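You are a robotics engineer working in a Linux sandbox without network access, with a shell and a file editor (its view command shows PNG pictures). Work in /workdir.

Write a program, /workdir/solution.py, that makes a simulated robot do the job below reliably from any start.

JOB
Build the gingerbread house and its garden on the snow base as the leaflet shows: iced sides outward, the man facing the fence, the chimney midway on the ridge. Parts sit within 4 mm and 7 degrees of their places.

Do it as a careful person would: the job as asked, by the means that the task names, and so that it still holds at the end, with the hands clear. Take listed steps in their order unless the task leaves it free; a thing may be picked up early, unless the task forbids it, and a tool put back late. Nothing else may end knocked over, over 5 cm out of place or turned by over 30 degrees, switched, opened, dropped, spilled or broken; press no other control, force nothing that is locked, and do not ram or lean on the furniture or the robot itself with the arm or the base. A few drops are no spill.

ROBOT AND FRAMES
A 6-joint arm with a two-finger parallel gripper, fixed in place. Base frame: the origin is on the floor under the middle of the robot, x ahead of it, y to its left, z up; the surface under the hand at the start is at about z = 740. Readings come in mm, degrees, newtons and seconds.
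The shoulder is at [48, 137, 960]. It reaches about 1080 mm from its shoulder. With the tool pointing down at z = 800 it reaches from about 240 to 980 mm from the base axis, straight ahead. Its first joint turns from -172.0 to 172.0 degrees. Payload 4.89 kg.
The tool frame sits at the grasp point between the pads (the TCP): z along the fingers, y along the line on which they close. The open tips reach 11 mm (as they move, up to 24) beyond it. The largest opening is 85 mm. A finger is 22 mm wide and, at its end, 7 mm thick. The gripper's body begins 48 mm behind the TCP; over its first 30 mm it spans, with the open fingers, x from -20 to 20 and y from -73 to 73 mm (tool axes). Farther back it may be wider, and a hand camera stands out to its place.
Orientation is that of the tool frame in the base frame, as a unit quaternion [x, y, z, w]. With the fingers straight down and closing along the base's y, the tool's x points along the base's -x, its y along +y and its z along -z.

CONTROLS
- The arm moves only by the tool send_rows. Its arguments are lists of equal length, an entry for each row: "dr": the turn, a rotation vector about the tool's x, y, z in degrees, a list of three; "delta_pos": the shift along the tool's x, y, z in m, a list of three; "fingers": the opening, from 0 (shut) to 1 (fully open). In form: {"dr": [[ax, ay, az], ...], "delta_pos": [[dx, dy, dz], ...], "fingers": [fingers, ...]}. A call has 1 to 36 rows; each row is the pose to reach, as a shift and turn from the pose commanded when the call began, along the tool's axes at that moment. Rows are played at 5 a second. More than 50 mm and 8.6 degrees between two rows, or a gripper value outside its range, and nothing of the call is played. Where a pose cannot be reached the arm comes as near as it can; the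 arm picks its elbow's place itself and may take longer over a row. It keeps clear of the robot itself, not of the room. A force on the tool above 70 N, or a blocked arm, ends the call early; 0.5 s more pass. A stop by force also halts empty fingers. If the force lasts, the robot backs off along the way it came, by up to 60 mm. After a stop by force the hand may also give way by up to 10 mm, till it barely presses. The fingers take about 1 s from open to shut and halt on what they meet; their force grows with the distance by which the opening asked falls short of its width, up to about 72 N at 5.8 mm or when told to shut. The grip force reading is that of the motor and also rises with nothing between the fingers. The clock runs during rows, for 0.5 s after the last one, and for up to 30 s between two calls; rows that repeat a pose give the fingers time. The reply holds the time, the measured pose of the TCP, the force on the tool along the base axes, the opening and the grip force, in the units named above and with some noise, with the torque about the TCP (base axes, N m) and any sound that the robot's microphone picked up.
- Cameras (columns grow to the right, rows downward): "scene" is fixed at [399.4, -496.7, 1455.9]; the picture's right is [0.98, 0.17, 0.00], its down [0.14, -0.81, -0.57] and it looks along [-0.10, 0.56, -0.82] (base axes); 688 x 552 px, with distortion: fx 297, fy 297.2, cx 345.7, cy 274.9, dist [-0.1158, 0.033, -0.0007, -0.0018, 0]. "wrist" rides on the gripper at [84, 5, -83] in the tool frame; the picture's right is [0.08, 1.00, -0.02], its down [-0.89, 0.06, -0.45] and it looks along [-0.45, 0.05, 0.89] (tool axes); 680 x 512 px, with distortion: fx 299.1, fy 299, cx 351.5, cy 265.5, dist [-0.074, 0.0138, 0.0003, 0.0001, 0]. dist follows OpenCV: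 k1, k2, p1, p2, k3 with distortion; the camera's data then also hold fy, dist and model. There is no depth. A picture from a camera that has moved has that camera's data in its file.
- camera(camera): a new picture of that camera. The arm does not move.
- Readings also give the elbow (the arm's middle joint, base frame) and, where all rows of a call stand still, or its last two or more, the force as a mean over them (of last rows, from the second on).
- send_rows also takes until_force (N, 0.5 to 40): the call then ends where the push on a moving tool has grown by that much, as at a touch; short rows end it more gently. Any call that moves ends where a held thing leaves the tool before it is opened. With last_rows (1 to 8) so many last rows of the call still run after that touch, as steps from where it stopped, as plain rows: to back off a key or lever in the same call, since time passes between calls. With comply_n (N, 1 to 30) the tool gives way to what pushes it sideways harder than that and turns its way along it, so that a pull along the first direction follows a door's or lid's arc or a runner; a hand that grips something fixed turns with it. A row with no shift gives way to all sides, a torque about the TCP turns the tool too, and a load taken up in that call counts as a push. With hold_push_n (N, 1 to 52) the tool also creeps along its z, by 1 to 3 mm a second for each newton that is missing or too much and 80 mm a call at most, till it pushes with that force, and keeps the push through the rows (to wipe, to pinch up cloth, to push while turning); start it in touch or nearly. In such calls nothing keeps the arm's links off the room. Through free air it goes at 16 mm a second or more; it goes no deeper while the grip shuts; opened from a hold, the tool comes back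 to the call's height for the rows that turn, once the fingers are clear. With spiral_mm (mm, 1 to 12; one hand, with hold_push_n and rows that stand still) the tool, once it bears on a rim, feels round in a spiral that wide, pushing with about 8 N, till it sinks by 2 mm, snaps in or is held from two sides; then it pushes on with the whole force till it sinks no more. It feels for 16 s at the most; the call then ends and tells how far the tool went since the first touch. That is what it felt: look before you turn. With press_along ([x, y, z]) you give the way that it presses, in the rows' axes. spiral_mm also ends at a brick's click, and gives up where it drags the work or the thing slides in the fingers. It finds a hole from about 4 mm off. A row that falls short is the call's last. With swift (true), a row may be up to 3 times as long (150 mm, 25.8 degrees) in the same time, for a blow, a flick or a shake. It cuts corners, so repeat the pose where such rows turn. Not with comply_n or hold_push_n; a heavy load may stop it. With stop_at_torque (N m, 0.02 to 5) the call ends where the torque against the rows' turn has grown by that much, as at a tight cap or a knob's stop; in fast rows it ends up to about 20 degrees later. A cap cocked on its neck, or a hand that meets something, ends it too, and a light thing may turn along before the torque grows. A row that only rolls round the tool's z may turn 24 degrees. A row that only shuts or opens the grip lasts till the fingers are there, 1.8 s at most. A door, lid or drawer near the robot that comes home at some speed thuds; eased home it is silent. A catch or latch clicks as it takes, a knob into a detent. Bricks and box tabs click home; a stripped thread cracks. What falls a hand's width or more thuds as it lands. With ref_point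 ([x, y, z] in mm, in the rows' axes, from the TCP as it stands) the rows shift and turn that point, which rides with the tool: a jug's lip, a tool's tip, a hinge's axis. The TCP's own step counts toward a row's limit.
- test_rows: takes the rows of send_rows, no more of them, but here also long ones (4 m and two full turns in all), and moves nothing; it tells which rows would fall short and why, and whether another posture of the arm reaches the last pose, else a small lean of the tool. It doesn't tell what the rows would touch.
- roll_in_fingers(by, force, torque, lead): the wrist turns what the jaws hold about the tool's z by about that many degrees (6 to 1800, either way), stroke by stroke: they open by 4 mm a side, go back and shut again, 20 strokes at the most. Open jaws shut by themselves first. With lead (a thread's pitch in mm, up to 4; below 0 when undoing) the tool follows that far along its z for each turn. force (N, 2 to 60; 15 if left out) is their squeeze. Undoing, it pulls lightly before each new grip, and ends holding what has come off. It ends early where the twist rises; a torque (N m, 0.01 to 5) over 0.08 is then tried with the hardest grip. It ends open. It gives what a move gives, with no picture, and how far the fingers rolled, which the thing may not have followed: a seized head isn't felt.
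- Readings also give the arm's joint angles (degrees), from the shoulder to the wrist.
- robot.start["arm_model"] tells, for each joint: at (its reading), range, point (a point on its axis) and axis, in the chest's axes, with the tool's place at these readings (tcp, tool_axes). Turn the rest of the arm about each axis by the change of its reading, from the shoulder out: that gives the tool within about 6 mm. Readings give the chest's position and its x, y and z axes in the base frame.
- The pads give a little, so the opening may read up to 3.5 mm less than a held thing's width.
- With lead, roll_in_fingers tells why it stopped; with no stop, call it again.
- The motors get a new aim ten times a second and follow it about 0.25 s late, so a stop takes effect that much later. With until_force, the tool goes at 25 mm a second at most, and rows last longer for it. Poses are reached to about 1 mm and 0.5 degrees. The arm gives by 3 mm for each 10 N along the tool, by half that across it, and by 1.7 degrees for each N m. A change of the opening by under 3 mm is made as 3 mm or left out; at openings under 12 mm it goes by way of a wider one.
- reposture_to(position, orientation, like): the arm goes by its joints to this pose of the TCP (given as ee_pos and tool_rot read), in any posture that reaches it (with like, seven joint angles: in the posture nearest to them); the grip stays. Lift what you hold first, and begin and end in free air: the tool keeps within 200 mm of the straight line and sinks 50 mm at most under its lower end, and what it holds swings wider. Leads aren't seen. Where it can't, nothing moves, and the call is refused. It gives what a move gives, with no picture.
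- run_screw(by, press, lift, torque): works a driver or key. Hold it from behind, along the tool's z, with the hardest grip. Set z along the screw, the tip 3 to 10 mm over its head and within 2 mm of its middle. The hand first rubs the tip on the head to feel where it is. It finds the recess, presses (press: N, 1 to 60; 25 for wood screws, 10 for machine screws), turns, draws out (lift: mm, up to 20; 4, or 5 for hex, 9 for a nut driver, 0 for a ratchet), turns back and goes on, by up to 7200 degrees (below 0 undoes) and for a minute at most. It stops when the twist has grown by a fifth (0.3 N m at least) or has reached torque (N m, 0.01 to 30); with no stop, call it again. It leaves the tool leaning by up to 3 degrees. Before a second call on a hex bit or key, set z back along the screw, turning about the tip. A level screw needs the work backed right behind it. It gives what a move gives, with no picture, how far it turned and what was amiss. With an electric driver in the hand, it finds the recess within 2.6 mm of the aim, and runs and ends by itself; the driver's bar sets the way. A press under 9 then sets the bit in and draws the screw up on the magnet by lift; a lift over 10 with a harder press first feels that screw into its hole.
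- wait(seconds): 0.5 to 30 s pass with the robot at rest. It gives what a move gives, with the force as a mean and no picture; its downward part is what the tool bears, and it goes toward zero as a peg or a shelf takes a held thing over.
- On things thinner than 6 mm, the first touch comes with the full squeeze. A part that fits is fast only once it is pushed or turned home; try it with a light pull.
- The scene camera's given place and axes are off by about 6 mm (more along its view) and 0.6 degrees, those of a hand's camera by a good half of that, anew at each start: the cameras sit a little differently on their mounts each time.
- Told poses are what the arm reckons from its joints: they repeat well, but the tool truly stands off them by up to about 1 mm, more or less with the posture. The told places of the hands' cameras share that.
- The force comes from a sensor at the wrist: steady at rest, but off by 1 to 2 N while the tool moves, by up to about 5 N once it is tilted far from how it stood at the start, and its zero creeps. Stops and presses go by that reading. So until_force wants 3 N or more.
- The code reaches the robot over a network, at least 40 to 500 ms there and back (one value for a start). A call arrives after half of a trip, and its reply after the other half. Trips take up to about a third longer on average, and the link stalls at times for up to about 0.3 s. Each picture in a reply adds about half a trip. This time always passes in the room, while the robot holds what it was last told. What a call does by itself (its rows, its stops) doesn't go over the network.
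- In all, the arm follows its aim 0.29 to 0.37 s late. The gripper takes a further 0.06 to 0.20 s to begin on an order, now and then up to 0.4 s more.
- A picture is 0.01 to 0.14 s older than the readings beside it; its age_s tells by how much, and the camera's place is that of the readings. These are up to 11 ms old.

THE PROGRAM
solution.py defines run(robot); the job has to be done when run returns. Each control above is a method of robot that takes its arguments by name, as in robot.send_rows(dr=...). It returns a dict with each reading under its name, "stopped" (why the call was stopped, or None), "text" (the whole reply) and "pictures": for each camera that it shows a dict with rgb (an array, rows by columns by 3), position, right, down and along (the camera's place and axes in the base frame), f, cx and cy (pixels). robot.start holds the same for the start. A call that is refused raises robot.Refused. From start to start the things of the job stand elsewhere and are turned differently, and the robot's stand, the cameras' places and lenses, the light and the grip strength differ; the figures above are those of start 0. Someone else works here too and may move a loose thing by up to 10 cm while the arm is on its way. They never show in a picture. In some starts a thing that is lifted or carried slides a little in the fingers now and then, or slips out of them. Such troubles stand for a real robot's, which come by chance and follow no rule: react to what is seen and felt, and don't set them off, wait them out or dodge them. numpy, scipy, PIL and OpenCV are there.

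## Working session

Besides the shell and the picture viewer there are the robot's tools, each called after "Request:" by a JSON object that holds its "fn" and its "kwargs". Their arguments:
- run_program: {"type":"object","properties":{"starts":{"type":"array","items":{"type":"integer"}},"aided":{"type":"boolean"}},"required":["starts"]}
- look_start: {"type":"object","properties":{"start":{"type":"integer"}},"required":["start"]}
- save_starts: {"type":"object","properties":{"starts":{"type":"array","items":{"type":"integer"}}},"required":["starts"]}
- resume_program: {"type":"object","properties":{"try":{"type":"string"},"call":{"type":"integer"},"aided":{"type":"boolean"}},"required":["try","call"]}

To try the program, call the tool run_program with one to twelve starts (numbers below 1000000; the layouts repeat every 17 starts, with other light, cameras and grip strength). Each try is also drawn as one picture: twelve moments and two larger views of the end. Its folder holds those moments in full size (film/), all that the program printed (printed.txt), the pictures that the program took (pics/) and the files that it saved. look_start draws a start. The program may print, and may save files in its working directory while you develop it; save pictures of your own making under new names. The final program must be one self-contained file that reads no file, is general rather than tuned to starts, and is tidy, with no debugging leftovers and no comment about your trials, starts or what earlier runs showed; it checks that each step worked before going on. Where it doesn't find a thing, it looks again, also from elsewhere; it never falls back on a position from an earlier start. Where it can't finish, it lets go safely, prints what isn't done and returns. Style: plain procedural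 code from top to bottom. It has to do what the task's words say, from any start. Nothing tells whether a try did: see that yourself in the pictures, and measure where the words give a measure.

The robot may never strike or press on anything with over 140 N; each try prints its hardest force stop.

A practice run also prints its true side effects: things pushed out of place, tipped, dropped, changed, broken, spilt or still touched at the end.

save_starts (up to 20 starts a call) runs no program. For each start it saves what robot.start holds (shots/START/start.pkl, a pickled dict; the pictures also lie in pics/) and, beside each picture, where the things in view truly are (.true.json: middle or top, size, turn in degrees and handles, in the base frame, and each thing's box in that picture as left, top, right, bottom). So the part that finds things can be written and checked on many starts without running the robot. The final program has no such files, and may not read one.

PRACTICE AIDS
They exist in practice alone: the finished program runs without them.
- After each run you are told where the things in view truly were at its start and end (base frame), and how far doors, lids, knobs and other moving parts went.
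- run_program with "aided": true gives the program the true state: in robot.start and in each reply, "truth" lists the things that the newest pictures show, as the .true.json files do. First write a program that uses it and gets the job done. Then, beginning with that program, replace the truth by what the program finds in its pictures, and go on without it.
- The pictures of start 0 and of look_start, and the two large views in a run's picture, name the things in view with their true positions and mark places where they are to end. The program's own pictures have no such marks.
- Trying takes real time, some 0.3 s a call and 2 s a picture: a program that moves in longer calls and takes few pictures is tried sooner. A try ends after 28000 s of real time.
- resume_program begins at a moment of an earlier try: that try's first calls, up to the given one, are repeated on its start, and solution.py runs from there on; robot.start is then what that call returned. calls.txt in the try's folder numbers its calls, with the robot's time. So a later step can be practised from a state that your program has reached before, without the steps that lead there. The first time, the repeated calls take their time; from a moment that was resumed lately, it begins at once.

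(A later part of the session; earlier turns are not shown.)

```bash
cd /workdir && cat dev/p1_motion.py dev/p8_plan.py
```

```text
"""Build the gingerbread house and its garden on the snow base.

All things are known by their shapes, up to one common scale. They are found by
fitting the edges of these shapes to pictures of the hand's camera. Each part is
looked at, gripped, looked at in the hand, set in by touch and checked in its place.

Lengths are in mm and angles in degrees; poses are 4x4 matrices in the base frame.
"""
from functools import lru_cache
from itertools import product
from types import SimpleNamespace

import cv2
import numpy as np
from scipy import ndimage
from scipy.spatial.transform import Rotation

# What is known about the robot and the room; run() fills it.
W = SimpleNamespace()


class Trouble(Exception):
    """A step did not work."""


# ---------------------------------------------------------------- poses

def shift(x=0.0, y=0.0, z=0.0):
    pose = np.eye(4)
    pose[:3, 3] = x, y, z
    return pose


def turn(x=0.0, y=0.0, z=0.0):
    """The turn about the rotation vector (x, y, z)."""
    pose = np.eye(4)
    pose[:3, :3] = cv2.Rodrigues(np.radians([x, y, z]))[0]
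    return pose


def inv(pose):
    return np.linalg.inv(pose)


def apply(pose, points):
    return np.asarray(points, float) @ pose[:3, :3].T + pose[:3, 3]


def norm(vectors):
    return np.sqrt(np.einsum("...i,...i", vectors, vectors))


def unit(vectors):
    return vectors / (norm(vectors)[..., None] + 1e-12)


def rotvec(pose):
    return Rotation.from_matrix(pose[:3, :3]).as_rotvec(degrees=True)


def gap(a, b):
    """The distance and the angle between two poses."""
    return norm(a[:3, 3] - b[:3, 3]), norm(rotvec(inv(a) @ b))


def sind(angle):
    return np.sin(np.radians(angle))


def cosd(angle):
    return np.cos(np.radians(angle))


def atand(y, x):
    return np.degrees(np.arctan2(y, x))


# ---------------------------------------------------------------- the arm

SHOULDER = np.array([60.0, 0.0, 960.0])
UPPER_ARM, FOREARM, WRIST_SIDE, WRIST_LINK, HAND_LENGTH = 425.0, 392.0, 134.0, 100.0, 242.0
STRETCH, FOLD, SPIN_RANGE = 813.0, 190.0, 167.0
OPEN = 85.0
DOWN = np.diag([-1.0, 1.0, -1.0, 1.0])


def arm_coords(pose):
    """A tool pose as (swing, radius, height, pitch, roll, spin), which follow the joints."""
    wrist = pose[:3, 3] - HAND_LENGTH * pose[:3, 2] - SHOULDER
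    side = min(1.0, WRIST_SIDE / norm(wrist[:2]))
    swing = atand(wrist[1], wrist[0]) - np.degrees(np.arcsin(side))
    local = turn(z=-swing) @ shift(-SHOULDER[0]) @ pose
    pitch = atand(local[0, 2], -local[2, 2])
    roll = np.degrees(np.arcsin(np.clip(local[1, 2], -1, 1)))
    spin = atand(local[1, 0], local[1, 1])
    return np.array([swing, local[0, 3], local[2, 3], pitch, roll, spin])


def arm_pose(coords):
    swing, radius, height, pitch, roll, spin = coords
    place = shift(radius, WRIST_SIDE + HAND_LENGTH * sind(roll), height)
    return (shift(SHOULDER[0]) @ turn(z=swing) @ place
            @ turn(y=-pitch) @ turn(x=roll) @ turn(z=-spin) @ DOWN)


def forearm_end(coords):
    """Where the forearm ends, outward and upward from the shoulder."""
    _, radius, height, pitch, roll, _ = coords
    length = HAND_LENGTH * cosd(roll)
    return np.array([radius - length * sind(pitch) - WRIST_LINK * cosd(pitch),
                     height - SHOULDER[2] + length * cosd(pitch) - WRIST_LINK * sind(pitch)])


def reachable(pose):
    coords = arm_coords(pose)
    return (FOLD < norm(forearm_end(coords)) <= STRETCH
            and abs(coords[4]) < 72 and abs(coords[5]) < SPIN_RANGE)


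def within_reach(coords):
    """The same arm coordinates, drawn in or pushed out as far as the arm's length needs."""
    out, up = forearm_end(coords)
    least, most = (np.sqrt(max(span ** 2 - up ** 2, 0.0)) for span in (FOLD + 1, STRETCH - 0.1))
    return np.add(coords, [0, np.clip(out, max(least, 100), most) - out, 0, 0, 0, 0])


def bearing(point):
    return atand(point[1] - SHOULDER[1], point[0] - SHOULDER[0])


# ---------------------------------------------------------------- moving

def take_reading(reply):
    W.tool = shift(*reply["ee_pos"])
    W.tool[:3, :3] = Rotation.from_quat(reply["tool_rot"]).as_matrix()
    W.width, W.squeeze = reply["grip_width"], reply["finger_force"]
    W.force = np.array(reply.get("mean force", reply["wrist_force"]))


def line(start, end, step=40.0, angle_step=7.0):
    """Poses along the straight way between two poses, without the first."""
    distance, angle = gap(start, end)
    count = max(1, int(np.ceil(max(distance / step, angle / angle_step))))
    move, spin = end[:3, 3] - start[:3, 3], rotvec(inv(start) @ end)
    return [shift(*move * part) @ start @ turn(*spin * part)
            for part in np.arange(1, count + 1) / count]


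def track_aim(aim):
    """Keep W.aim, the pose that the robot was last told, in line with the readings since its last stop.

    A single reading stands up to a millimetre off that pose; many of them tell it better.
    """
    if not W.track or gap(aim, W.track[-1][0])[0] > 3:
        W.track = W.track[-11:] + [(aim, W.tool)]
    star = 110 * np.r_[np.eye(3), -np.eye(3)]
    aimed, read = (np.concatenate([apply(pose, star) for pose in poses]) for poses in zip(*W.track))
    fix = shift(*read.mean(axis=0))
    fix[:3, :3] = Rotation.align_vectors(read - read.mean(axis=0), aimed - aimed.mean(axis=0))[0].as_matrix()
    fix = fix @ shift(*-aimed.mean(axis=0))
    W.aim, W.track = fix @ aim, [(fix @ pose, reading) for pose, reading in W.track]


def follow(poses, **options):
    """Play poses as rows. False if a force or the arm's limits ended the move early."""
    for first in range(0, len(poses), 36):
        some = poses[first:first + 36]
        rows = [inv(W.aim) @ pose for pose in some]
        reply = W.robot.send_rows(dr=[rotvec(row).tolist() for row in rows],
                                  delta_pos=[(row[:3, 3] / 1000).tolist() for row in rows],
                                  fingers=[float(W.opening) / OPEN] * len(rows), **options)
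        take_reading(reply)
        distance, angle = gap(W.tool, some[-1])
        fell_short = (distance > 2 or angle > 0.8) and norm(W.force) < 6
        if reply["stopped"] or "hold_push_n" in options or fell_short:
            W.track = []
        track_aim(some[-1])
        if reply["stopped"] or distance > 8 or angle > 1.5:
            return False
    return True


# ---------------------------------------------------------------- grips

# How much wider than a part the fingers open at the least.
SLACK = 8.0

# Where a flat part can be pinched by its edges: x, z, the slant of the closing line, and the width.
PEGS = [(on_slope(52.5, 8)[0] * side, on_slope(52.5, 8)[1], SLOPE * side, 13.4) for side in (-1, 1)]
PINCHES = {"window gable": [(-33, 55, 0, 44), (33, 55, 0, 44), *PEGS],
           "door gable": [(-33.75, 32, 0, 42.5), (33.75, 32, 0, 42.5), *PEGS],
           "side wall": [(x, 35, 90, 70) for x in (-30, 0, 30)],
           "fence": [(0, 29, 0, 64)],
           "man": [(0, 45.5, 0, 48.4), (0, 64, 0, 20)],
           "lower tree": [(0, 57.5, 0, 32.6), (0, 40, 0, 45)],
           "upper tree": [(0, 40, 0, 32), (0, 22.3, 0, 45)]}


def edge_grips(kind):
    """Grips for a flat part that lies on a face: the fingertips stop short of that face."""
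    part = new_thing(kind, np.eye(4))
    for (x, z, slant, width), face, lean in product(PINCHES.get(kind, []), (90, 270), (30, 45, 60, 90, 120, 135)):
        frame = shift(x * W.scale, 0, z * W.scale) @ turn(y=slant) @ turn(z=face)
        corner = shift(part.shape[0].bounds[0, 2] + 1.5) @ turn(y=lean)
        tips, width = frame @ corner @ shift(11 * np.sign(90 - lean)) @ DOWN, width * W.scale
        hand = apply(tips @ shift(z=-tip_reach(width)), hand_points(round(min(OPEN, width + SLACK)))[0])
        if distance_to(part, hand).min() > 1.5:
            yield 8 + norm(frame[:3, 3] - part.middle) / width + 2 * (lean == 30), tips, width


def face_grips(kind, spin):
    """Grips on the two faces of a part or of its knob, cap or ball; a wide, centred hold costs least."""
    handle = new_thing(kind, np.eye(4), [W.shapes[kind][kind in ("roof", "chimney")]])
    frame = shift(*handle.middle) @ turn(z=spin)
    half = abs(apply(inv(frame), edge_points(handle.shape))).max(axis=0)
    face = disc_of_shifts(norm(half), max(1.0, half.max() / 20), np.eye(3)[::2])
    face = face[distance_to(handle, apply(frame, face + (0, half[1] - 0.5, 0))) < 0.1]
    tips = disc_of_shifts(norm(half) + 8, 2.5 + half.max() / 14, np.eye(3)[::2])
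    if is_round(kind):
        face = face[abs(face[:, 0]) < 0.1][3:-3]
    body = apply(inv(frame), edge_points(W.shapes[kind]))
    body = body[abs(body[:, 1]) > half[1] + 1.5]
    for lean, tip in product([*range(-90, 91, 15), *range(120, 241, 30)], tips):
        fingers = shift(*tip) @ turn(y=lean) @ DOWN
        across, _, along = ((face - tip) @ fingers[:3, :3]).T
        touched = (abs(across) < 9.5) & (along < -1) & (along > -37)
        if touched.sum() < min(3, len(face)) or along[abs(across) < 20].min() < -45:
            continue
        beside = (body - tip) @ fingers[:3, :3]
        if ((abs(beside[:, 0]) < 13 + 9 * (beside[:, 2] < -36)) & (beside[:, 2] < 2)).any():
            continue
        patch = np.c_[across, along][touched]
        spread = norm(patch - patch.mean(axis=0)).mean() + (3 if is_round(kind) else 0.5)
        lever = half[0] + abs(face[touched, 0].mean())
        cost = 0.5 * lever / spread + (patch[:, 0].mean() / 6) ** 2 + 8 / (1 - patch[:, 1].mean())
        yield cost + abs(lean) / 40, frame @ fingers, 2 * half[1]


@lru_cache(maxsize=None)
def grips_for(kind, scale):
    """Ways to hold a part, the firmest first: a cost, the tool's pose on the part, and the width.

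    A roof is gripped across only: squeezed lengthwise, its holes would miss the pegs.
    """
    grips = list(edge_grips(kind))
    for rank, spin in enumerate({"roof": (0,), "chimney": (0, 90)}.get(kind, (0,))):
        grips += [(cost + rank, tips, width) for cost, tips, width in face_grips(kind, spin)]
    found = []
    for (cost, tips, width), side in product(grips, (0, 180)):
        tool = tips @ turn(z=side) @ shift(z=-tip_reach(width))
        foot_hidden = is_round(kind) and tool[2, 0] > 0.4
        found.append((cost + 3 * foot_hidden, tool, width))
    return sorted(found, key=lambda grip: grip[0])


# ---------------------------------------------------------------- planning a move

def way_out(kind, pose):
    """The direction in which a part comes out of its place."""
    return pose[:3, 2] if kind == "roof" else np.array([0.0, 0.0, 1.0])


def twins(kind, pose):
    """The poses in which a part looks as in this one; a lying round part keeps its y axis level."""
    if is_round(kind) and abs(pose[2, 2]) > 0.9:
        return [pose @ turn(z=angle) for angle in range(0, 360, 15)]
    if is_round(kind):
        pose = pose @ turn(z=atand(pose[2, 1], pose[2, 0]))
    return [pose] if kind in (*ICED_ON_ONE_SIDE, "roof") else [pose, pose @ turn(z=180)]


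def stances(kind, poses):
    """Poses at which a part may be taken or left, with costs. Far off, it may rock in its slot."""
    found = [(0.0, twin) for pose in poses for twin in twins(kind, pose)]
    for _, pose in list(found):
        outward = pose[:2, 3] - SHOULDER[:2]
        if kind in FLAT and pose[2, 2] > 0.99 and norm(outward) > 870:
            found.append((2.0, pose @ turn(x=3 * np.sign(outward @ pose[:2, 1]))))
    return found


def pose_cost(tool, width, way, things, limit=np.inf):
    """How awkward it is to grip or let go at a pose and to move the part that way."""
    if tool[2, 2] > -0.3:
        return np.inf
    coords = arm_coords(tool)
    cost = (3 * (1 + tool[2, 2]) + max(0, abs(coords[5]) - 150) / 15
            + max(0, norm(forearm_end(coords)) - 780) / 15)
    room = ROOMY
    for pose in (tool, tool @ shift(z=-45), shift(*35 * way) @ tool,
                 tool @ shift(z=-20), shift(*15 * way) @ tool):
        if cost + max(0, 7 / room - 0.7) >= limit or not reachable(pose):
            return np.inf
        room = min(room, clearance(pose, min(OPEN, width + SLACK), things))
        if room < 1:
            return np.inf
    return cost + max(0, 7 / room - 0.7)


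def best_stance(kind, choices, grip, width, things, limit=np.inf):
    """The cheapest of some stances for a grip, and its cost, if that is under the limit."""
    best = None
    for extra, pose in choices:
        cost = extra + pose_cost(pose @ grip, width, way_out(kind, pose), things, limit - extra)
        if cost < limit:
            best, limit = pose, cost
    return best, limit


def plan_move(parts, places):
    """The best choice of one of the parts, one of the places and a grip that suits both; or None."""
    kind, best, least = parts[0].kind, None, 30.0
    ends = stances(kind, places)
    for (firmness, grip, width), part in product(grips_for(kind, W.scale), parts):
        if best and firmness > (best.firmness + least) / 2:
            break
        things = without(W.things, [part])
        start, taking = best_stance(kind, stances(kind, [part.pose]), grip, width, things, least - firmness)
        if start is not None:
            end, putting = best_stance(kind, ends, grip, width, things, least - firmness - taking)
            if end is not None:
                least = firmness + taking + putting
                best = SimpleNamespace(part=part, grip=grip, width=width, start=start, end=end,
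                                       cost=least, firmness=firmness)
    return best


def blemish(spot):
    """The share of the table round a spot that did not look like plain table in the survey."""
    points = disc_of_shifts(70, 3) + (*spot, W.table)
    shares = []
    for picture in best_pictures([cloud[0] for cloud in W.clouds], points.mean(axis=0), [], 3):
        colours = sample(picture.rgb, project(picture, points[in_sight(picture, points)]))
        usual = np.median(colours, axis=0)
        odd = norm(unit(colours) - unit(usual)) / 0.06 + abs(np.log(norm(colours) / norm(usual))) / 0.5
        shares.append((odd > 1).mean())
    return np.mean(shares or [1])


def table_places(part):
    """For each way in which a part rests, the handiest first, poses for it on a free spot of the table.

    Last come slanting poses, from which a flat part sinks onto its bare face.
    """
    def merit(spot):
        ring = np.c_[np.r_[arc(30, *spot), arc(70, *spot)], np.full(40, W.table + 5)]
        room = min(distance_to(thing, [(*spot, W.table + 5)])[0] for thing in without(W.things, [part]))
        return min(room, 130) - 100 * W.clutter[cells_of(ring)].any() - abs(norm(spot - SHOULDER[:2]) - 570) / 8

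    spots = [a + (b - a) * part_way for a, b, part_way in product(W.spots, W.spots, (0.2, 0.4))]
    spot = max(sorted(spots, key=merit)[-30:], key=lambda spot: merit(spot) - 600 * blemish(spot))
    frame = shift(*spot) @ turn(z=bearing(spot))
    for rest in resting_poses(part.kind):
        centred = shift(*-apply(rest, part.middle)[:2]) @ rest
        if rest[2, 2] > -0.9:
            yield [frame @ turn(z=yaw) @ centred for yaw in (range(0, 360, 45) if rest[2, 2] > 0.9 else (-40, 40))]
    if part.kind in FLAT:
        yield [frame @ on_table(part.kind, turn(z=yaw) @ turn(x=-45) @ turn(y=roll) @ shift(*-part.middle))
               for yaw, roll in product((0, 90, 180, 270), range(0, 360, 45))]


def parking_places(part):
    """Where a part can be left: its rack, if any, with poses in it; then None with poses on the table."""
    others = without(W.things, [part])
    ways = [[np.eye(4)]]
    if part.kind == "side wall":
        ways.append([shift(z=47 * W.scale) @ turn(y=angle) @ shift(*-part.middle) for angle in (-90, 90)])
    for rack, poses in product(without(holders(), [W.base]), ways):
        slots = [slot.pose for slot in group_at(rack.kind, rack.pose)[1:] if part.kind.endswith(slot.kind)
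                 and all(distance_to(thing, [middle_of(slot)])[0] > 12 for thing in without(others, [rack]))]
        if slots:
            yield rack, [slot @ turn(z=yaw) @ pose for slot, yaw, pose in product(slots, (0, 180), poses)]
    for places in table_places(part):
        yield None, places


def ways_into_the_open(part):
    """Level shifts of a part that run into nothing, those first that leave it the most room."""
    def room(move):
        return np.array([distance_to(thing, points + move).min() for thing in without(W.things, [part])])

    def merit(move):
        off_centre = abs(norm((middle_of(part) + move - SHOULDER)[:2]) - 600)
        return (min(45, room(move).min()) - norm(move) / 20 - max(0, off_centre - 130) / 3
                - 100 * W.clutter[cells_of(points + move)].any())

    points = apply(part.pose, edge_points(part.shape)[::3])
    least = np.minimum(room(0), 2) - 2
    moves = [move for move in sorted(disc_of_shifts(200, 20), key=merit, reverse=True)[:150]
             if norm(move) > 10 and all((room(move * share) > least).all() for share in np.linspace(0.05, 1, 20))]
    return sorted(moves[:20], key=lambda move: 100 * blemish((middle_of(part) + move)[:2]) - merit(move))


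def plan_drag(part):
    """A pose for the shut fingertips on top of a part, and the shift that slides it into the open; or None."""
    def is_free(tool):
        return all(reachable(pose) and clearance(pose, 0, without(W.things, [part])) > 2
                   for pose in (tool @ shift(z=-3), tool @ shift(z=-25), tool @ shift(z=-50)))

    spots = apply(part.pose, np.concatenate([edge_points(part.shape)[::9], *(piece.skin for piece in part.shape)]))
    spots = spots[distance_to(part, spots + (0, 0, 4)) > 3.2]
    spots = spots[np.argsort(norm((spots - middle_of(part))[:, :2]))[:24:2]]
    tools = []
    for spot, lean, spin in product(spots, ((0, 0), (25, 0), (-25, 0), (0, 25), (0, -25)), range(-150, 151, 30)):
        tips = arm_pose((bearing(spot), 0, 0, *lean, spin))
        tips[:3, 3] = spot
        tools.append(tips @ shift(z=-tip_reach(0)))
    for tool, move in product(filter(is_free, tools), ways_into_the_open(part)):
        if all(is_free(shift(*move * share) @ tool) for share in np.linspace(1, 0.1, 10)):
            return tool, shift(*move)
    return None


def leaflet_steps():
    """The parts in the leaflet's order, each with its place in the base's own frame."""
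    def at(x, y, yaw=0, z=0.0):
        return shift(x * W.scale, y * W.scale, (BASE_FLOOR + z) * W.scale) @ turn(z=yaw)

    roof_x, roof_z = on_slope(42.5, 0)
    return [("window gable", at(0, HOUSE_Y + 55, 180)),
            *[("side wall", at(51.5 * side, HOUSE_Y, 90 * side)) for side in (-1, 1)],
            ("door gable", at(0, HOUSE_Y - 55)),
            *[("roof", at(roof_x * side, HOUSE_Y, 90 * side, roof_z) @ turn(x=SLOPE)) for side in (-1, 1)],
            ("chimney", at(0, HOUSE_Y, 0, APEX + 7 / cosd(SLOPE) - 11.4)),
            *[("lower tree", at(108 * side, HOUSE_Y)) for side in (-1, 1)],
            *[("upper tree", at(108 * side, HOUSE_Y, 90, 17.5)) for side in (-1, 1)],
            *[(colour + " gumdrop", at(*hole)) for colour, hole in GUMDROP_HOLES.items()],
            *[("pop", at(*hole)) for hole in POP_HOLES],
            ("man", at(88, -52)),
            *[("fence", at(58 * side, -102)) for side in (-1, 1)]]
```

```bash
cd /workdir && cat dev/hooks.py dev/drops.py dev/story.py; ls dev; ls runs | tail -12
```

```text
# ---- dev hooks
import pickle as _pk, time as _time, traceback as _tb
np.set_printoptions(precision=1, suppress=True, linewidth=200)
_LOG = []; _PICS = []; _STATES = []; _CALLS = []
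def _fmt(a):
    if isinstance(a, (float, np.floating)): return '%.2f' % a
    if isinstance(a, (list, tuple)): return '(' + ' '.join(map(_fmt, a)) + ')'
    if isinstance(a, np.ndarray): return '[' + ' '.join('%.1f' % x for x in a.ravel()) + ']'
    return str(a)
def six(p): return np.r_[p[:3, 3], rotvec(p)]
def truth_gap(thing):
    T = [t for t in (_PICS[-1]['truth'] or [] if _PICS else []) if thing.kind.split()[-1] in t['name'] and thing.kind.split()[0] in t['name']]
    if not T: return 'T?'
    m = middle_of(thing); t = min(T, key=lambda t: norm(t['centre'] - m))
    return 'T' + _fmt((t['centre'] - m) @ thing.pose[:3, :3]) + '/%.0f' % (t['tilt'] - np.degrees(np.arccos(min(1, thing.pose[2, 2]))))
def note(*a):
    s = 'c%d p%d t%.0f ' % (getattr(W, 'calls', 0), len(_PICS), getattr(W, 't', 0)) + ' '.join(map(_fmt, a))
    if not hasattr(W, 'calls'):
        if getattr(W, 'verbose', 0): print(s)
        return
    _LOG.append(s)
    _STATES.append(dict(text=s, pics=len(_PICS), tool=W.tool, grip=getattr(W, 'grip', None), things=[(t.kind, t.pose, t is W.held, any(t is b for b in W.built.values())) for t in W.things]))
class _Spy:
    def __init__(s, r): s.r = r; s.start = r.start; s.Refused = r.Refused; W.calls = 0
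    def __getattr__(s, k):
        def f(**kw):
            W.calls += 1; r = getattr(s.r, k)(**kw); W.t = r.get('t', getattr(W, 't', 0))
            if k == 'camera':
                p = dict(r['pictures'][kw['camera']]); p.pop('rgb')
                _PICS.append(dict(pic=p, cam=kw['camera'], tool=W.tool, width=W.width, truth=r.get('truth'), call=W.calls))
            else:
                _CALLS.append((W.calls, {q: v for q, v in kw.items() if q not in ('dr', 'delta_pos', 'fingers')}, {q: v for q, v in r.items() if q not in ('pictures', 'truth', 'text')}))
                ex = {q: r[q] for q in r if q not in s.start and q not in ('mean force', 'truth') and not q.startswith(('joints allow', 'stopped in', 'stops so'))}
                hp = ex.pop('hardest press of base, trunk or arm so far', None)
                if hp != getattr(W, 'hp', None): W.hp = hp; note('TROUBLE PRESS', hp); print('PRESS', hp, W.calls)
                if ex or (r['stopped'] and 'as was asked' not in r['stopped']): note('REPLY', (r['stopped'] or '')[:70], str(ex)[:150], np.array(r['wrist_force']))
            return r
        return f
_run = run
def run(robot):
    t0 = _time.time(); c0 = _time.process_time()
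    try: _run(_Spy(robot))
    except Exception: note('CRASH', _tb.format_exc()); print(_tb.format_exc()[-600:])
    finally:
        open('log.txt', 'w').write('\n'.join(_LOG) + '\n')
        keep = {k: getattr(W, k, None) for k in ('mount', 'mount_error', 'scale', 'table', 'white', 'clutter', 'heights', 'spots')}
        _pk.dump(dict(pics=_PICS, states=_STATES, calls=_CALLS, W=keep, leaflets=[t.shape for t in W.things if t.kind == 'leaflet']), open('state.pkl', 'wb'))
        print('real %.0f cpu %.0f troubles %d' % (_time.time() - t0, _time.process_time() - c0, sum('TROUBLE' in l for l in _LOG)))

# forced drops
_D = SimpleNamespace(rows=None, seen=set(), step=None, rng=None, mode=0, t0=_time.time())
_follow, _pick, _do_step = follow, pick, do_step
def do_step(step):
    _D.step = step; return _do_step(step)
def pick(plan):
    _D.rows = None; _pick(plan)
    if _D.step is not None and _D.step not in _D.seen:
        _D.seen.add(_D.step)
        if _D.step in _D.steps: _D.rows = int(_D.rng.uniform(0, 1) * 16)
def follow(poses, **options):
    if _D.rows is not None and W.held and not options and len(poses) > 6:
        n = min(_D.rows, len(poses) - 5); _D.rows = None; some = poses[:n + 3]; rows = [inv(W.aim) @ p for p in some]; o = W.opening
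        take_reading(W.robot.send_rows(dr=[rotvec(r).tolist() for r in rows], delta_pos=[(r[:3, 3] / 1000).tolist() for r in rows], fingers=[o / 85] * n + [min(85, max(12.5, o + 6)) / 85] * 3))
        track_aim(some[-1]); _follow([W.aim] * 3); note("DROP", W.held.kind, n, len(poses), W.tool[2, 3] - W.table); return False
    return _follow(poses, **options)
def find_all(kinds, pictures, _f=find_all):
    return _f(kinds, pictures) if len(kinds) > 1 or _D.__dict__.setdefault('far%s' % _D.step, W.calls) == W.calls else False
def build(_b=build):
    _D.rng = np.random.default_rng(int(abs(W.base.pose[0, 3]) * 100)); _D.steps = _D.rng.choice(11, 3, replace=False); _b()
# story.py TRY [from to]: the eventful lines
import sys,glob,re
for d in sorted(glob.glob(f'/workdir/runs/{sys.argv[1]}*/log.txt')):
    print('#',d.split('/')[-2]); L=open(d).read().split('\n'); pend=None; hot=False; prev=''
    for l in L:
        w=l.split()
        if len(w)<4 or w[0][0]!='c' or not w[0][1:].isdigit(): continue
        if len(sys.argv)>2 and not int(sys.argv[2])<=int(w[0][1:])<=int(sys.argv[3]): continue
        t=' '.join(w[3:]); t=re.sub(r'\[[^\]]*\](?!/)','',t); t=re.sub(r'(?<![\d])0\.','.',t).replace('TROUBLE the','!').replace('arm was stopped on its way','stop')
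        s=f'{w[0]}{w[1]} '+' '.join(t.split())
        if w[3]=='==':
            if hot: print(s)
            else: pend=s
        elif w[3]=='placed' and hot: print(s); hot=False
        elif w[3] in('DROP','TROUBLE','fits','FOUND','FAILED','SLID','SPIRAL','upward','PROBE','DRAG') or (hot and w[3]=='icing') or 'left the tool' in l and 'row 4' not in l:
            if pend: print(pend); pend=None
            if '! stop' not in s or 'DROP' not in prev: print('  ',s[:120])
            hot=True; prev=s
ba.py
build.sh
c11.py
crop.py
data.py
drops.py
ed.py
grips.py
grips2.py
hooks.py
ladder.py
m1.py
m2.py
m3.py
mont.py
odd.py
p1_motion.py
p2_shapes.py
p3_vision.py
p4_finding.py
p5_things.py
p6_travel.py
p7_icing.py
p8_plan.py
p9_job.py
prog.py
show.py
stats.py
story.py
t1.py
t10.py
t11.py
t12.py
t13.py
t14.py
t15.py
t16.py
t17.py
t18.py
t19.py
t2.py
t20.py
t21.py
t22.py
t23.py
t24.py
t25.py
t26.py
t27.py
t28.py
t29.py
t3.py
t30.py
t31.py
t32.py
t33.py
t34.py
t35.py
t36.py
t37.py
t38.py
t39.py
t4.py
t40.py
t41.py
t5.py
t6.py
t7.py
t8.py
t9.py
x1.py
x10.py
x11.py
x12.py
x13.py
x14.py
x15.py
x16.py
x17.py
x18.py
x2.py
x3.py
x4.py
x5.py
x6.py
x7.py
x8.py
x9.py
xbuild.py
xlib.py
032_start237
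032_start238
033_start235
034_start235
035_start239
035_start240
035_start241
035_start242
035_start243
035_start244
035_start245
035_start246
```

```bash
cd /workdir && cat dev/p3_vision.py dev/p5_things.py
```

```text
# ---------------------------------------------------------------- pictures

def new_thing(kind, pose, shape=None):
    """A thing at a pose. It is doubtful till it has been seen which way round its icing lies."""
    shape = shape or W.shapes[kind]
    corners = np.concatenate([apply(piece.frame, piece.bounds) for piece in shape])
    return SimpleNamespace(kind=kind, pose=pose, shape=shape, radius=norm(np.ptp(corners, axis=0)) / 2,
                           middle=(corners.min(axis=0) + corners.max(axis=0)) / 2, doubtful=kind in ICED_ON_ONE_SIDE)


def middle_of(thing):
    return apply(thing.pose, thing.middle)


def without(things, unwanted):
    return [thing for thing in things if not any(thing is other for other in unwanted)]


def as_picture(data, hand=None):
    """A camera's data in the form used here; hand is the hand as it stood, for its own camera."""
    told = shift(*data["position"])
    axes = np.array([data["right"], data["down"], data["along"]]).T
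    told[:3, :3] = Rotation.from_matrix(axes).as_matrix()
    return SimpleNamespace(
        told=told, hand=hand, cache={},
        rgb=cv2.GaussianBlur(np.asarray(data["rgb"], np.float32), (0, 0), 0.7),
        focal=np.array([data["f"], data.get("fy", data["f"])]),
        centre=np.array([data["cx"], data["cy"]]),
        dist=np.array(data.get("dist", np.zeros(5)), float))


def camera_of(picture):
    return picture.told @ W.mount_error if picture.hand else picture.told


def project(picture, points, camera=None):
    """The pixels of points; those that the lens can't see lie far outside the picture."""
    local = apply(inv(camera_of(picture) if camera is None else camera), points)
    depth = np.maximum(local[..., 2], 1e-3)
    x, y = local[..., 0] / depth, local[..., 1] / depth
    k1, k2, p1, p2, k3 = picture.dist
    rr = np.minimum(x * x + y * y, 4.0)
    gain = 1 + rr * (k1 + rr * (k2 + rr * k3))
    bent = np.stack([x * gain + 2 * p1 * x * y + p2 * (rr + 2 * x * x),
                     y * gain + 2 * p2 * x * y + p1 * (rr + 2 * y * y)], axis=-1)
    return np.where(rr[..., None] < 4.0, bent * picture.focal + picture.centre, -999.0)


def sample(image, pixels):
    """The image's values at pixels, for an array of pixels of any shape."""
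    flat = pixels.reshape(-1, 2).astype(np.float32)
    grid = np.pad(flat, ((0, 512 - len(flat) % 512), (0, 0))).reshape(-1, 512, 2)
    values = cv2.remap(image, grid, None, cv2.INTER_LINEAR, borderMode=cv2.BORDER_REPLICATE)
    values = values.reshape(-1, *image.shape[2:])[:len(flat)]
    return values.reshape(pixels.shape[:-1] + image.shape[2:])


def in_frame(picture, pixels, border=5):
    size = np.array(picture.rgb.shape[1::-1])
    return ((pixels > border) & (pixels < size - 1 - border)).all(axis=-1)


def in_sight(picture, points, owner=None, others=()):
    """Which points the picture shows, past their owner, the other things and the hand."""
    seen = in_frame(picture, project(picture, points))
    eye = camera_of(picture)[:3, 3]
    screens = [(thing, 0.8) for thing in others if thing is not owner]
    screens += [(thing, margin) for thing, margin in ((owner, -0.4), (picture.hand, 1.5)) if thing]
    for thing, margin in screens:
        if seen.any():
            seen[seen] = ~hidden_by(thing, points[seen], eye, margin)
    return seen


def visible_edges(picture, things, others=()):
    """Points, directions and weights of the edges of things that the picture should show."""
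    eye, found = camera_of(picture)[:3, 3], []
    for thing in things:
        rows = []
        for piece in thing.shape:
            points, along, face, other_face = np.moveaxis(piece.edges @ thing.pose[:3, :3].T, 1, 0)
            points = points + thing.pose[:3, 3]
            view = unit(eye - points)
            facing = np.sort([(face * view).sum(1), (other_face * view).sum(1)], axis=0)
            if piece.turned:
                keep, weight = abs(facing[0]) < 0.07, np.ones(len(points))
                along = unit(np.cross(face, view))
            else:
                keep = (facing[1] > 0.04) & (abs((along * view).sum(1)) < 0.985)
                weight = np.where(facing[0] < 0.04, 1.0, 0.25) * norm(np.cross(along, view))
            rows.append(np.c_[points, along, weight][keep])
        rows = np.concatenate(rows)
        found.append(rows[in_sight(picture, rows[:, :3], thing, [*things, *others])])
    found = np.concatenate(found)
    return found[:, :3], found[:, 3:6], found[:, 6]


def edge_normals(picture, points, along):
    direction = unit(project(picture, points + 0.5 * along) - project(picture, points))
    return direction[:, ::-1] * (1, -1)


# ---------------------------------------------------------------- fitting edges

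FAINT = 0.03


def nearest_edges(picture, pixels, normals, radius):
    """For each pixel, the offset along its normal to the likeliest edge, and that edge's clarity."""
    steps = np.arange(-int(radius) - 3, int(radius) + 4)
    sideways = normals[:, ::-1] * (1, -1)
    grid = (pixels[:, None, None] + steps[:, None, None] * normals[:, None, None]
            + np.array([[-1.3], [0], [1.3]]) * sideways[:, None, None])
    profile = sample(picture.rgb, grid).mean(axis=2)
    slope = norm(profile[:, 2:] - profile[:, :-2]) / 2
    before, peak, after = slope[:, :-2], slope[:, 1:-1], slope[:, 2:]
    offsets = steps[2:-2] + np.clip(0.5 * (before - after) / (before - 2 * peak + after - 1e-6), -1, 1)
    contrast = peak / (norm(profile[:, 2:-2]) + 35) * ((peak >= before) & (peak > after))
    best = np.argmax(np.sqrt(contrast) * np.exp(-(offsets / radius) ** 2), axis=1)
    offsets, contrast = offsets[np.arange(len(best)), best], contrast[np.arange(len(best)), best]
    return offsets, contrast ** 2 / (contrast ** 2 + FAINT ** 2)


def fit_edges(pictures, edges, pixels_for, values, spread, radii):
    """Adjust values till pixels_for(picture, points, values) lie on edges in the pictures.

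    spread tells how far from zero each value is likely to be, and radii how far to look for
    edges in each round. Returns the values and the share of the edges that were found.
    """
    free = np.flatnonzero(spread)
    prior = np.diag(1 / np.array(spread, float)[free] ** 2)
    nudges = np.eye(len(values))[free] * 0.01
    normals = [edge_normals(picture, points, along) for picture, (points, along, _) in zip(pictures, edges)]
    weights = np.concatenate([weight for _, _, weight in edges])
    values, share = np.array(values, float), 0.0
    for radius in radii if weights.sum() > 3 else ():
        slopes, found = [], []
        for picture, (points, _, _), normal in zip(pictures, edges, normals):
            pixels = pixels_for(picture, points, values)
            slopes.append([((pixels_for(picture, points, values + nudge) - pixels) * normal).sum(1) * 100
                           for nudge in nudges])
            found.append(nearest_edges(picture, pixels, normal, radius))
        slopes = np.concatenate(slopes, axis=1).T
        offsets, clarity = np.concatenate(found, axis=1)
        step = np.zeros(len(free))
        for tolerance in (radius, radius / 2, radius / 3, radius / 3):
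            trust = weights * clarity / (1 + ((offsets - slopes @ step) / tolerance) ** 2) ** 2
            weighted = slopes.T * trust / max(1.0, radius / 2) ** 2
            step = np.linalg.solve(weighted @ slopes + prior, weighted @ offsets - prior @ values[free])
        values[free] += step
        share = np.average(clarity * np.exp(-((offsets - slopes @ step) / 1.3) ** 2), weights=weights)
    return values, share


def nudged(frame, values):
    """The move that shifts and turns things by six values, taken in the given frame."""
    return frame @ shift(*values[:3]) @ turn(*values[3:6]) @ inv(frame)


def moved(things, move):
    return [new_thing(thing.kind, move @ thing.pose, thing.shape) for thing in things]


def refine(things, pictures, spread, others=(), frame=None, radius=5.0):
    """The small common move that makes things fit the pictures, and how well they then fit."""
    frame = things[0].pose if frame is None else frame
    values, others = np.zeros(6), without(others, things)
    for radii in ((radius, radius * 0.6), (max(2.0, radius * 0.4), 2.0, 1.5)):
        move = nudged(frame, values)
        edges = [visible_edges(picture, moved(things, move), others) for picture in pictures]

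        def pixels_for(picture, points, trial):
            return project(picture, apply(nudged(frame, trial) @ inv(move), points))

        values, share = fit_edges(pictures, edges, pixels_for, values, spread, radii)
    return nudged(frame, values), share


def edge_maps(picture, blur):
    """For each of eight directions, how clear an edge with that normal runs near each pixel."""
    if ("edges", blur) not in picture.cache:
        dx, dy = (cv2.Sobel(picture.rgb, cv2.CV_32F, *order) / 8 for order in ((1, 0), (0, 1)))
        level = (norm(picture.rgb) + 35) ** 2
        even, odd = (dx * dx - dy * dy).sum(2) / level, (2 * dx * dy).sum(2) / level
        scale = np.hypot(even, odd) + (1.3 * FAINT) ** 2
        disc = cv2.getStructuringElement(cv2.MORPH_ELLIPSE, (2 * blur - 1,) * 2)
        maps = []
        for angle in range(0, 360, 45):
            agree = np.maximum((even * float(cosd(angle)) + odd * float(sind(angle))) / scale, 0)
            maps.append(cv2.GaussianBlur(cv2.dilate(agree ** 2, disc), (0, 0), 0.6 * blur))
        maps = np.array(maps) - 0.5 * np.roll(maps, 4, axis=0)
        picture.cache["edges", blur] = (maps * 120).astype(np.int8)
    return picture.cache["edges", blur]


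def search(things, pictures, moves, shifts, others=(), blur=3):
    """Try each move of the things with each shift; for each move, its best score and whole move."""
    results, others = [], without(others, things)
    for move in moves:
        total, weight_sum = np.zeros(len(shifts)), 10.0
        for picture in pictures:
            points, along, weight = visible_edges(picture, moved(things, move), others)
            some = slice(None, None, len(points) // 150 + 1)
            points, along, weight = points[some], along[some], weight[some]
            normals = edge_normals(picture, points, along)
            bins = np.round(atand(normals[:, 1], normals[:, 0]) / 22.5).astype(int) % 8
            pixels = project(picture, points + shifts[:, None])
            inside = in_frame(picture, pixels, 0)
            pixels = np.round(pixels * inside[..., None]).astype(int)
            total += (edge_maps(picture, blur)[bins, pixels[..., 1], pixels[..., 0]] * inside) @ weight
            weight_sum += weight.sum()
        results.append((total.max() / weight_sum / 120, shift(*shifts[total.argmax()]) @ move))
    return sorted(results, key=lambda result: -result[0])


def disc_of_shifts(radius, step, axes=np.eye(3)[:2]):
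    ticks = np.arange(-(radius // step), radius // step + 1) * step
    grid = np.array(list(product(ticks, ticks)))
    return grid[norm(grid) <= radius + step / 2] @ axes


# ---------------------------------------------------------------- colours

# Shares of red, green and blue under white light, how far they may stray, and the least brightness.
COLOURS = {"white": ((0.335, 0.335, 0.33), 0.04, 0.6),
           "pink": ((0.42, 0.265, 0.315), 0.055, 0.45),
           "green": ((0.32, 0.48, 0.20), 0.09, 0.08),
           "brown": ((0.54, 0.31, 0.15), 0.12, 0.05),
           "red": ((0.61, 0.19, 0.20), 0.12, 0.25),
           "yellow": ((0.50, 0.40, 0.10), 0.08, 0.42),
           "purple": ((0.34, 0.22, 0.44), 0.12, 0.15)}


def measure_white(pictures):
    points = apply(W.base.pose, W.base.shape[0].skin[1::2])
    colours = np.concatenate([sample(picture.rgb, project(picture, points))[in_sight(picture, points)]
                              for picture in pictures])
    unclipped = colours[colours.max(axis=1) <= np.percentile(colours.max(axis=1), 25)]
    return np.median(unclipped / unclipped[:, 1:2], axis=0) * np.median(colours[:, 1])


def likeness(colours, name):
    """How well colours agree with a named one, from 0 to 1."""
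    shares, stray, least = COLOURS[name]
    balanced = colours / W.white + 0.005
    total = balanced.sum(axis=-1)
    tint, named = balanced / total[..., None] - 1 / 3, np.subtract(shares, 1 / 3)
    if name not in ("white", "pink"):
        tint *= np.minimum(1, norm(named) / (norm(tint) + 1e-6))[..., None]
    return np.exp(-(norm(tint - named) / stray) ** 2) * np.minimum(total / (3 * least), 1) ** 3


def colour_fit(things, pictures, others=()):
    """How well the pictures show the colours of things where they would be."""
    seen = {}
    for picture, thing in product(pictures, things):
        for piece in thing.shape:
            if piece.colour:
                points = apply(thing.pose, piece.skin)
                owner = None if piece.turned else thing
                points = points[in_sight(picture, points, owner, without([*things, *others], [thing]))]
                colours = sample(picture.rgb, project(picture, points))
                seen.setdefault(piece.colour, []).extend(likeness(colours, piece.colour))
    return np.mean([np.sum(values) / (len(values) + 2) for values in seen.values() if values] or [0])


# ---------------------------------------------------------------- maps of the table

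CELL = 4.0
GRID = np.dstack(np.meshgrid(np.arange(-100, 1300, CELL), np.arange(-1200, 1200, CELL), indexing="ij"))


def cells_of(points):
    index = np.round((points[..., :2] - GRID[0, 0]) / CELL).astype(int)
    index = np.clip(index, 0, np.array(GRID.shape[:2]) - 1)
    return index[..., 0], index[..., 1]


def level(height):
    return np.dstack([GRID, np.broadcast_to(height, GRID.shape[:2])])


def height_map(clouds):
    """The heights over the table that two clouds of depth points agree on. What is unseen counts as tall."""
    maps = np.zeros((len(clouds) + 2, *GRID.shape[:2]), np.float32)
    views = np.zeros(GRID.shape[:2])
    for heights, (picture, points, _) in zip(maps, clouds):
        points = apply(camera_of(picture), points)
        np.maximum.at(heights, cells_of(points), points[:, 2] - W.table)
        views += norm(GRID - on_level(picture, picture.centre, W.table)[0, :2]) < 410
    return np.maximum(ndimage.median_filter(np.sort(maps, axis=0)[-2], 3), 250 * (views < 2))


def holders():
    return [thing for thing in W.things if thing is W.base or thing.kind in RACKED]


def floor_height(spots):
    """How high the top of the base or of a rack lies over the table at these spots."""
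    heights = np.zeros(spots.shape[:-1])
    for holder in holders():
        corner = holder.shape[0].bounds[1]
        heights += corner[2] * (abs((spots - holder.pose[:2, 3]) @ holder.pose[:2, :2]) < corner[:2]).all(axis=-1)
    return heights


def colour_map(pictures, colour, height):
    """How much each cell at that height shows the colour; near pictures count most."""
    spots = level(height)
    total, weight_sum = np.zeros(GRID.shape[:2]), np.full(GRID.shape[:2], 0.03)
    for picture in pictures:
        distance = norm(spots - camera_of(picture)[:3, 3])
        near = distance < 700
        pixels = project(picture, spots[near])
        weight = in_frame(picture, pixels) * (sample(hand_mask(picture), pixels) == 0)
        weight = weight * (400 / np.maximum(distance[near], 300)) ** 6
        total[near] += weight * likeness(sample(picture.rgb, pixels), colour)
        weight_sum[near] += weight
    return total / weight_sum


def peaks(field, radius, count):
    """The places of the clearest spots of about that radius in a map."""
    blobs = (ndimage.gaussian_filter(field, 0.5 * radius / CELL)
             - ndimage.gaussian_filter(field, 1.5 * radius / CELL))
    tops = (blobs == ndimage.maximum_filter(blobs, int(3 * radius / CELL))) & (blobs > 0.03)
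    return GRID[tops][np.argsort(-blobs[tops])[:count]]


def sheet_side(frame, rough, outward, pictures):
    """Where a leaflet's white margin ends on one side; its depth points tell that only roughly."""
    sides = rough + outward * np.arange(-60, 61)
    points = apply(frame, [[(0.58 * z, -side, z) for z in range(5, 160, 10)] for side in sides])
    total, count = np.zeros(len(sides) - 10), 10.0
    for picture in pictures:
        if norm(camera_of(picture)[:3, 3] - points[60, 0]) < 650:
            pixels = project(picture, points)
            seen = in_frame(picture, pixels) & (sample(hand_mask(picture), pixels) == 0)
            colours = sample(picture.rgb, pixels)
            white = likeness(2.5 * colours, "white") * seen
            step = norm(colours[4:-6] - colours[10:]) / (norm(colours[4:-6]) + 20) * seen[10:]
            total += (np.minimum(step, 0.3) * np.sqrt(white[4:-6] * white[:-10])).sum(axis=1)
            count += seen[10:].sum(axis=1)
    clarity = total / count
    return sides[10 + clarity.argmax()] + 3 * outward if clarity.max() > 0.08 else rough + 15 * outward


def find_leaflets(clouds):
    """The leaflets, which are white sheets that lean back by 30 degrees, as things to keep clear of."""
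    points = np.concatenate([apply(camera_of(picture), points[likeness(1.5 * colours, "white") > 0.4])
                             for picture, points, colours in clouds]) - (0, 0, W.table)
    points = np.unique(np.round(points[(points[:, 2] > 35) & (points[:, 2] < 240)] / 5), axis=0) * 5
    leaflets = []
    while len(points) > 400 and len(leaflets) < 3:
        sheets = []
        for yaw in range(-100, 100):
            foot = points @ (cosd(yaw), sind(yaw), -0.58)
            counts, bounds = np.histogram(foot, np.arange(0, 1400, 3))
            middle = bounds[ndimage.uniform_filter(counts, 3).argmax()] + 1.5
            sheets.append((abs(foot - middle) < 5, yaw, middle))
        on_sheet, yaw, foot = max(sheets, key=lambda sheet: sheet[0].sum())
        counts, bounds = np.histogram(points[on_sheet] @ (sind(yaw), -cosd(yaw), 0), range(-1500, 1500, 10))
        stretches = ndimage.label(ndimage.binary_closing(counts > 5, iterations=2))[0]
        stretch = stretches == np.bincount(stretches, counts * (stretches > 0)).argmax()
        if counts[stretch].sum() < 300 or points[on_sheet, 2].std() < 20:
            break
        span = bounds[:-1][stretch]
        frame, half = turn(z=yaw) @ shift(foot, -span.mean()), np.ptp(span) / 2 + 5
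        for tolerance in (15, 10, 6):
            x, y, z = apply(inv(frame), points).T
            near = (abs(x - 0.58 * z) < tolerance) & (abs(y) < half)
            slant, offset = np.polyfit(y[near], (x - 0.58 * z)[near], 1)
            frame = frame @ shift(offset) @ turn(z=-atand(slant, 1))
        frame = shift(z=W.table) @ frame
        sides = [sheet_side(frame, half * outward, outward, [cloud[0] for cloud in clouds]) for outward in (-1, 1)]
        shape = [prism([(-4, 0), (170, 0), (170, 300)], *sides, frame=UPRIGHT)]
        leaflets.append(new_thing("leaflet", frame, shape))
        points = points[distance_to(leaflets[-1], points + (0, 0, W.table)) > 60]
    return leaflets


# ---------------------------------------------------------------- finding the parts

# The spot by which each loose thing is noticed: its colour, its radius and its place on the thing.
SPOTS = {"wall rack": (None, 60, (0, 0, 50)),
         "figure rack": ("green", 70, (-5, 38, 45)),
         "roof": ("pink", 11, (0, -4.7, 20)),
         "chimney": ("white", 14, (0, 0, 40)),
         "pop": ("pink", 10, (0, 0, POP_STICK)),
         "window gable": ("brown", 50, (0, 0, 48)),
         "door gable": ("brown", 50, (0, 0, 48)),
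         "side wall": ("brown", 40, (0, 0, 35)),
         "fence": ("brown", 25, (0, 0, 20)),
         "man": ("brown", 20, (0, 0, 32)),
         "lower tree": ("green", 20, (0, 0, 35)),
         "upper tree": ("green", 20, (0, 0, 25)),
         **{colour + " gumdrop": (colour, 8, (0, 0, 14)) for colour in GUMDROP_HOLES}}

# How far a fit may shift and turn a thing, along and about x, y and z.
ON_TABLE, ANYHOW = (6, 6, 0.5, 0.2, 0.2, 6), (4, 4, 3, 4, 4, 4)


def is_round(kind):
    return kind == "pop" or "gumdrop" in kind


def on_table(kind, tilt):
    return shift(z=W.table - apply(tilt, edge_points(W.shapes[kind]))[:, 2].min()) @ tilt


def resting_poses(kind):
    """The ways in which a thing rests on the table, the handiest first. Lying, its top is toward -x."""
    face, back, side, other_side = (turn(y=-90) @ turn(z=angle) for angle in (90, 270, 0, 180))
    if kind == "pop":
        tilts = [turn(y=-81.5)]
    elif kind in ("side wall", "chimney"):
        tilts = [np.eye(4), side, other_side, turn(y=180), face, back]
    elif kind == "roof" or kind in RACKED:
        tilts = [np.eye(4)]
    else:
        tilts = [np.eye(4), side] if is_round(kind) else [np.eye(4), face, back]
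    return [on_table(kind, tilt) for tilt in tilts]


def likely_poses(kind):
    """The poses in which a loose thing is looked for: flat parts lie, and a pop may be propped up."""
    rests = resting_poses(kind)
    if kind == "pop":
        return rests + [rests[0] @ nudged(shift(z=POP_STICK * W.scale), (0, 0, 0, 0, -18, 0))]
    return rests[-2:] if kind in FLAT else rests


def group_at(kind, pose):
    """A thing, followed by the parts that stand in it if it is a rack."""
    return [new_thing(kind, pose)] + [
        new_thing(part, pose @ shift(x * W.scale, y * W.scale, RACK_FLOOR * W.scale))
        for part, x, y in RACKED.get(kind, [])]


def best_pictures(pictures, point, others, count):
    around = point + 12 * np.array([(0, 0, 1), (1, 1, 0), (1, -1, 0), (-1, 1, 0), (-1, -1, 0)])
    seeing = [picture for picture in pictures if in_sight(picture, around, None, others).mean() > 0.5]
    return sorted(seeing, key=lambda picture: norm(camera_of(picture)[:3, 3] - point))[:count]


def best_fit(group, pictures, radius, yaws=(0,), spread=ON_TABLE, pivot=None):
    """Fit things anew, within a radius and some turns. Returns the score and the move."""
    pivot = shift(*middle_of(group[0])) if pivot is None else pivot
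    others = without(W.things, group)
    moves = [pivot @ turn(z=yaw) @ inv(pivot) for yaw in yaws]
    shifts = disc_of_shifts(radius, np.interp(radius, (4, 10, 60), (1, 2, 4.5)), pivot[:3, :2].T)
    fits = []
    for _, move in search(group, pictures[:3], moves, shifts, others, 2 + (radius > 4))[:4]:
        nudge, share = refine(moved(group, move), pictures, spread, others, move @ pivot)
        emptied = len(group) <= len(RACKED.get(group[0].kind, []))
        colour = 0.6 if emptied else colour_fit(moved(group, nudge @ move), pictures, others)
        fits.append((share * np.sqrt(colour), nudge @ move))
    return max(fits, key=lambda fit: fit[0])


def fit_at(kind, rest, place, pictures):
    """The best fit of a resting thing with its spot near a place: its score and its group."""
    _, radius, spot = SPOTS[kind]
    rest = shift(z=floor_height(place)) @ rest
    spot = apply(rest, np.multiply(spot, W.scale))
    pivot = shift(*place, spot[2])
    group = group_at(kind, shift(*place - spot[:2]) @ rest)
    pictures = best_pictures(pictures, pivot[:3, 3], W.things, 5)
    if not pictures:
        return 0.0, group
    step = {"chimney": 15, "roof": 6}.get(kind, 30 if "gumdrop" in kind else 8)
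    yaws = [0] if "gumdrop" in kind and rest[2, 2] > 0.9 else range(0, 360, step)
    score, move = best_fit(group, pictures, 0.75 * radius, yaws, ON_TABLE, pivot)
    score *= np.interp(norm(place - W.base.pose[:2, 3]), (600, 900), (1, 0.6))
    return score * (1 if kind == "pop" or rest[2, 2] > 0.9 else 0.85), moved(group, move)


def candidates(kind, pictures):
    """Fits of a kind of thing at the places where its spot may show, the best first."""
    colour, radius, spot = SPOTS[kind]
    rests = likely_poses(kind)
    height = apply(rests[0], np.multiply(spot, W.scale))[2]
    field = colour_map(pictures, colour, height + floor_height(GRID)) if colour else 1.0 * (abs(W.heights - 90) < 45)
    places = [place for place in peaks(field, radius, 12)
              if all(distance_to(thing, [(*place, height + floor_height(place))])[0] > 3 for thing in W.things)]
    fits = []
    for place in places[:6]:
        fits.append(max((fit_at(kind, rest, place, pictures) for rest in rests), key=lambda fit: fit[0]))
        if fits[-1][0] > 0.48 and "gumdrop" not in kind:
            break
    return sorted(fits, key=lambda fit: -fit[0])


def update_clutter():
    """Take the known things out of the map of heights; what is left, widened, is clutter."""
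    W.heights[W.heights < 26] = 0
    for thing in W.things:
        raised = np.nonzero(W.heights * (norm(GRID - middle_of(thing)[:2]) < thing.radius + 45))
        top, margin = (290, 40) if thing.kind == "leaflet" else (110, 22)
        columns = level(W.table)[raised] + np.arange(5, top, 20)[:, None, None] * (0, 0, 1)
        W.heights[raised] *= distance_to(thing, columns).min(axis=0) > margin
    W.clutter = ndimage.maximum_filter(ndimage.grey_opening(W.heights, 2), 5)
```

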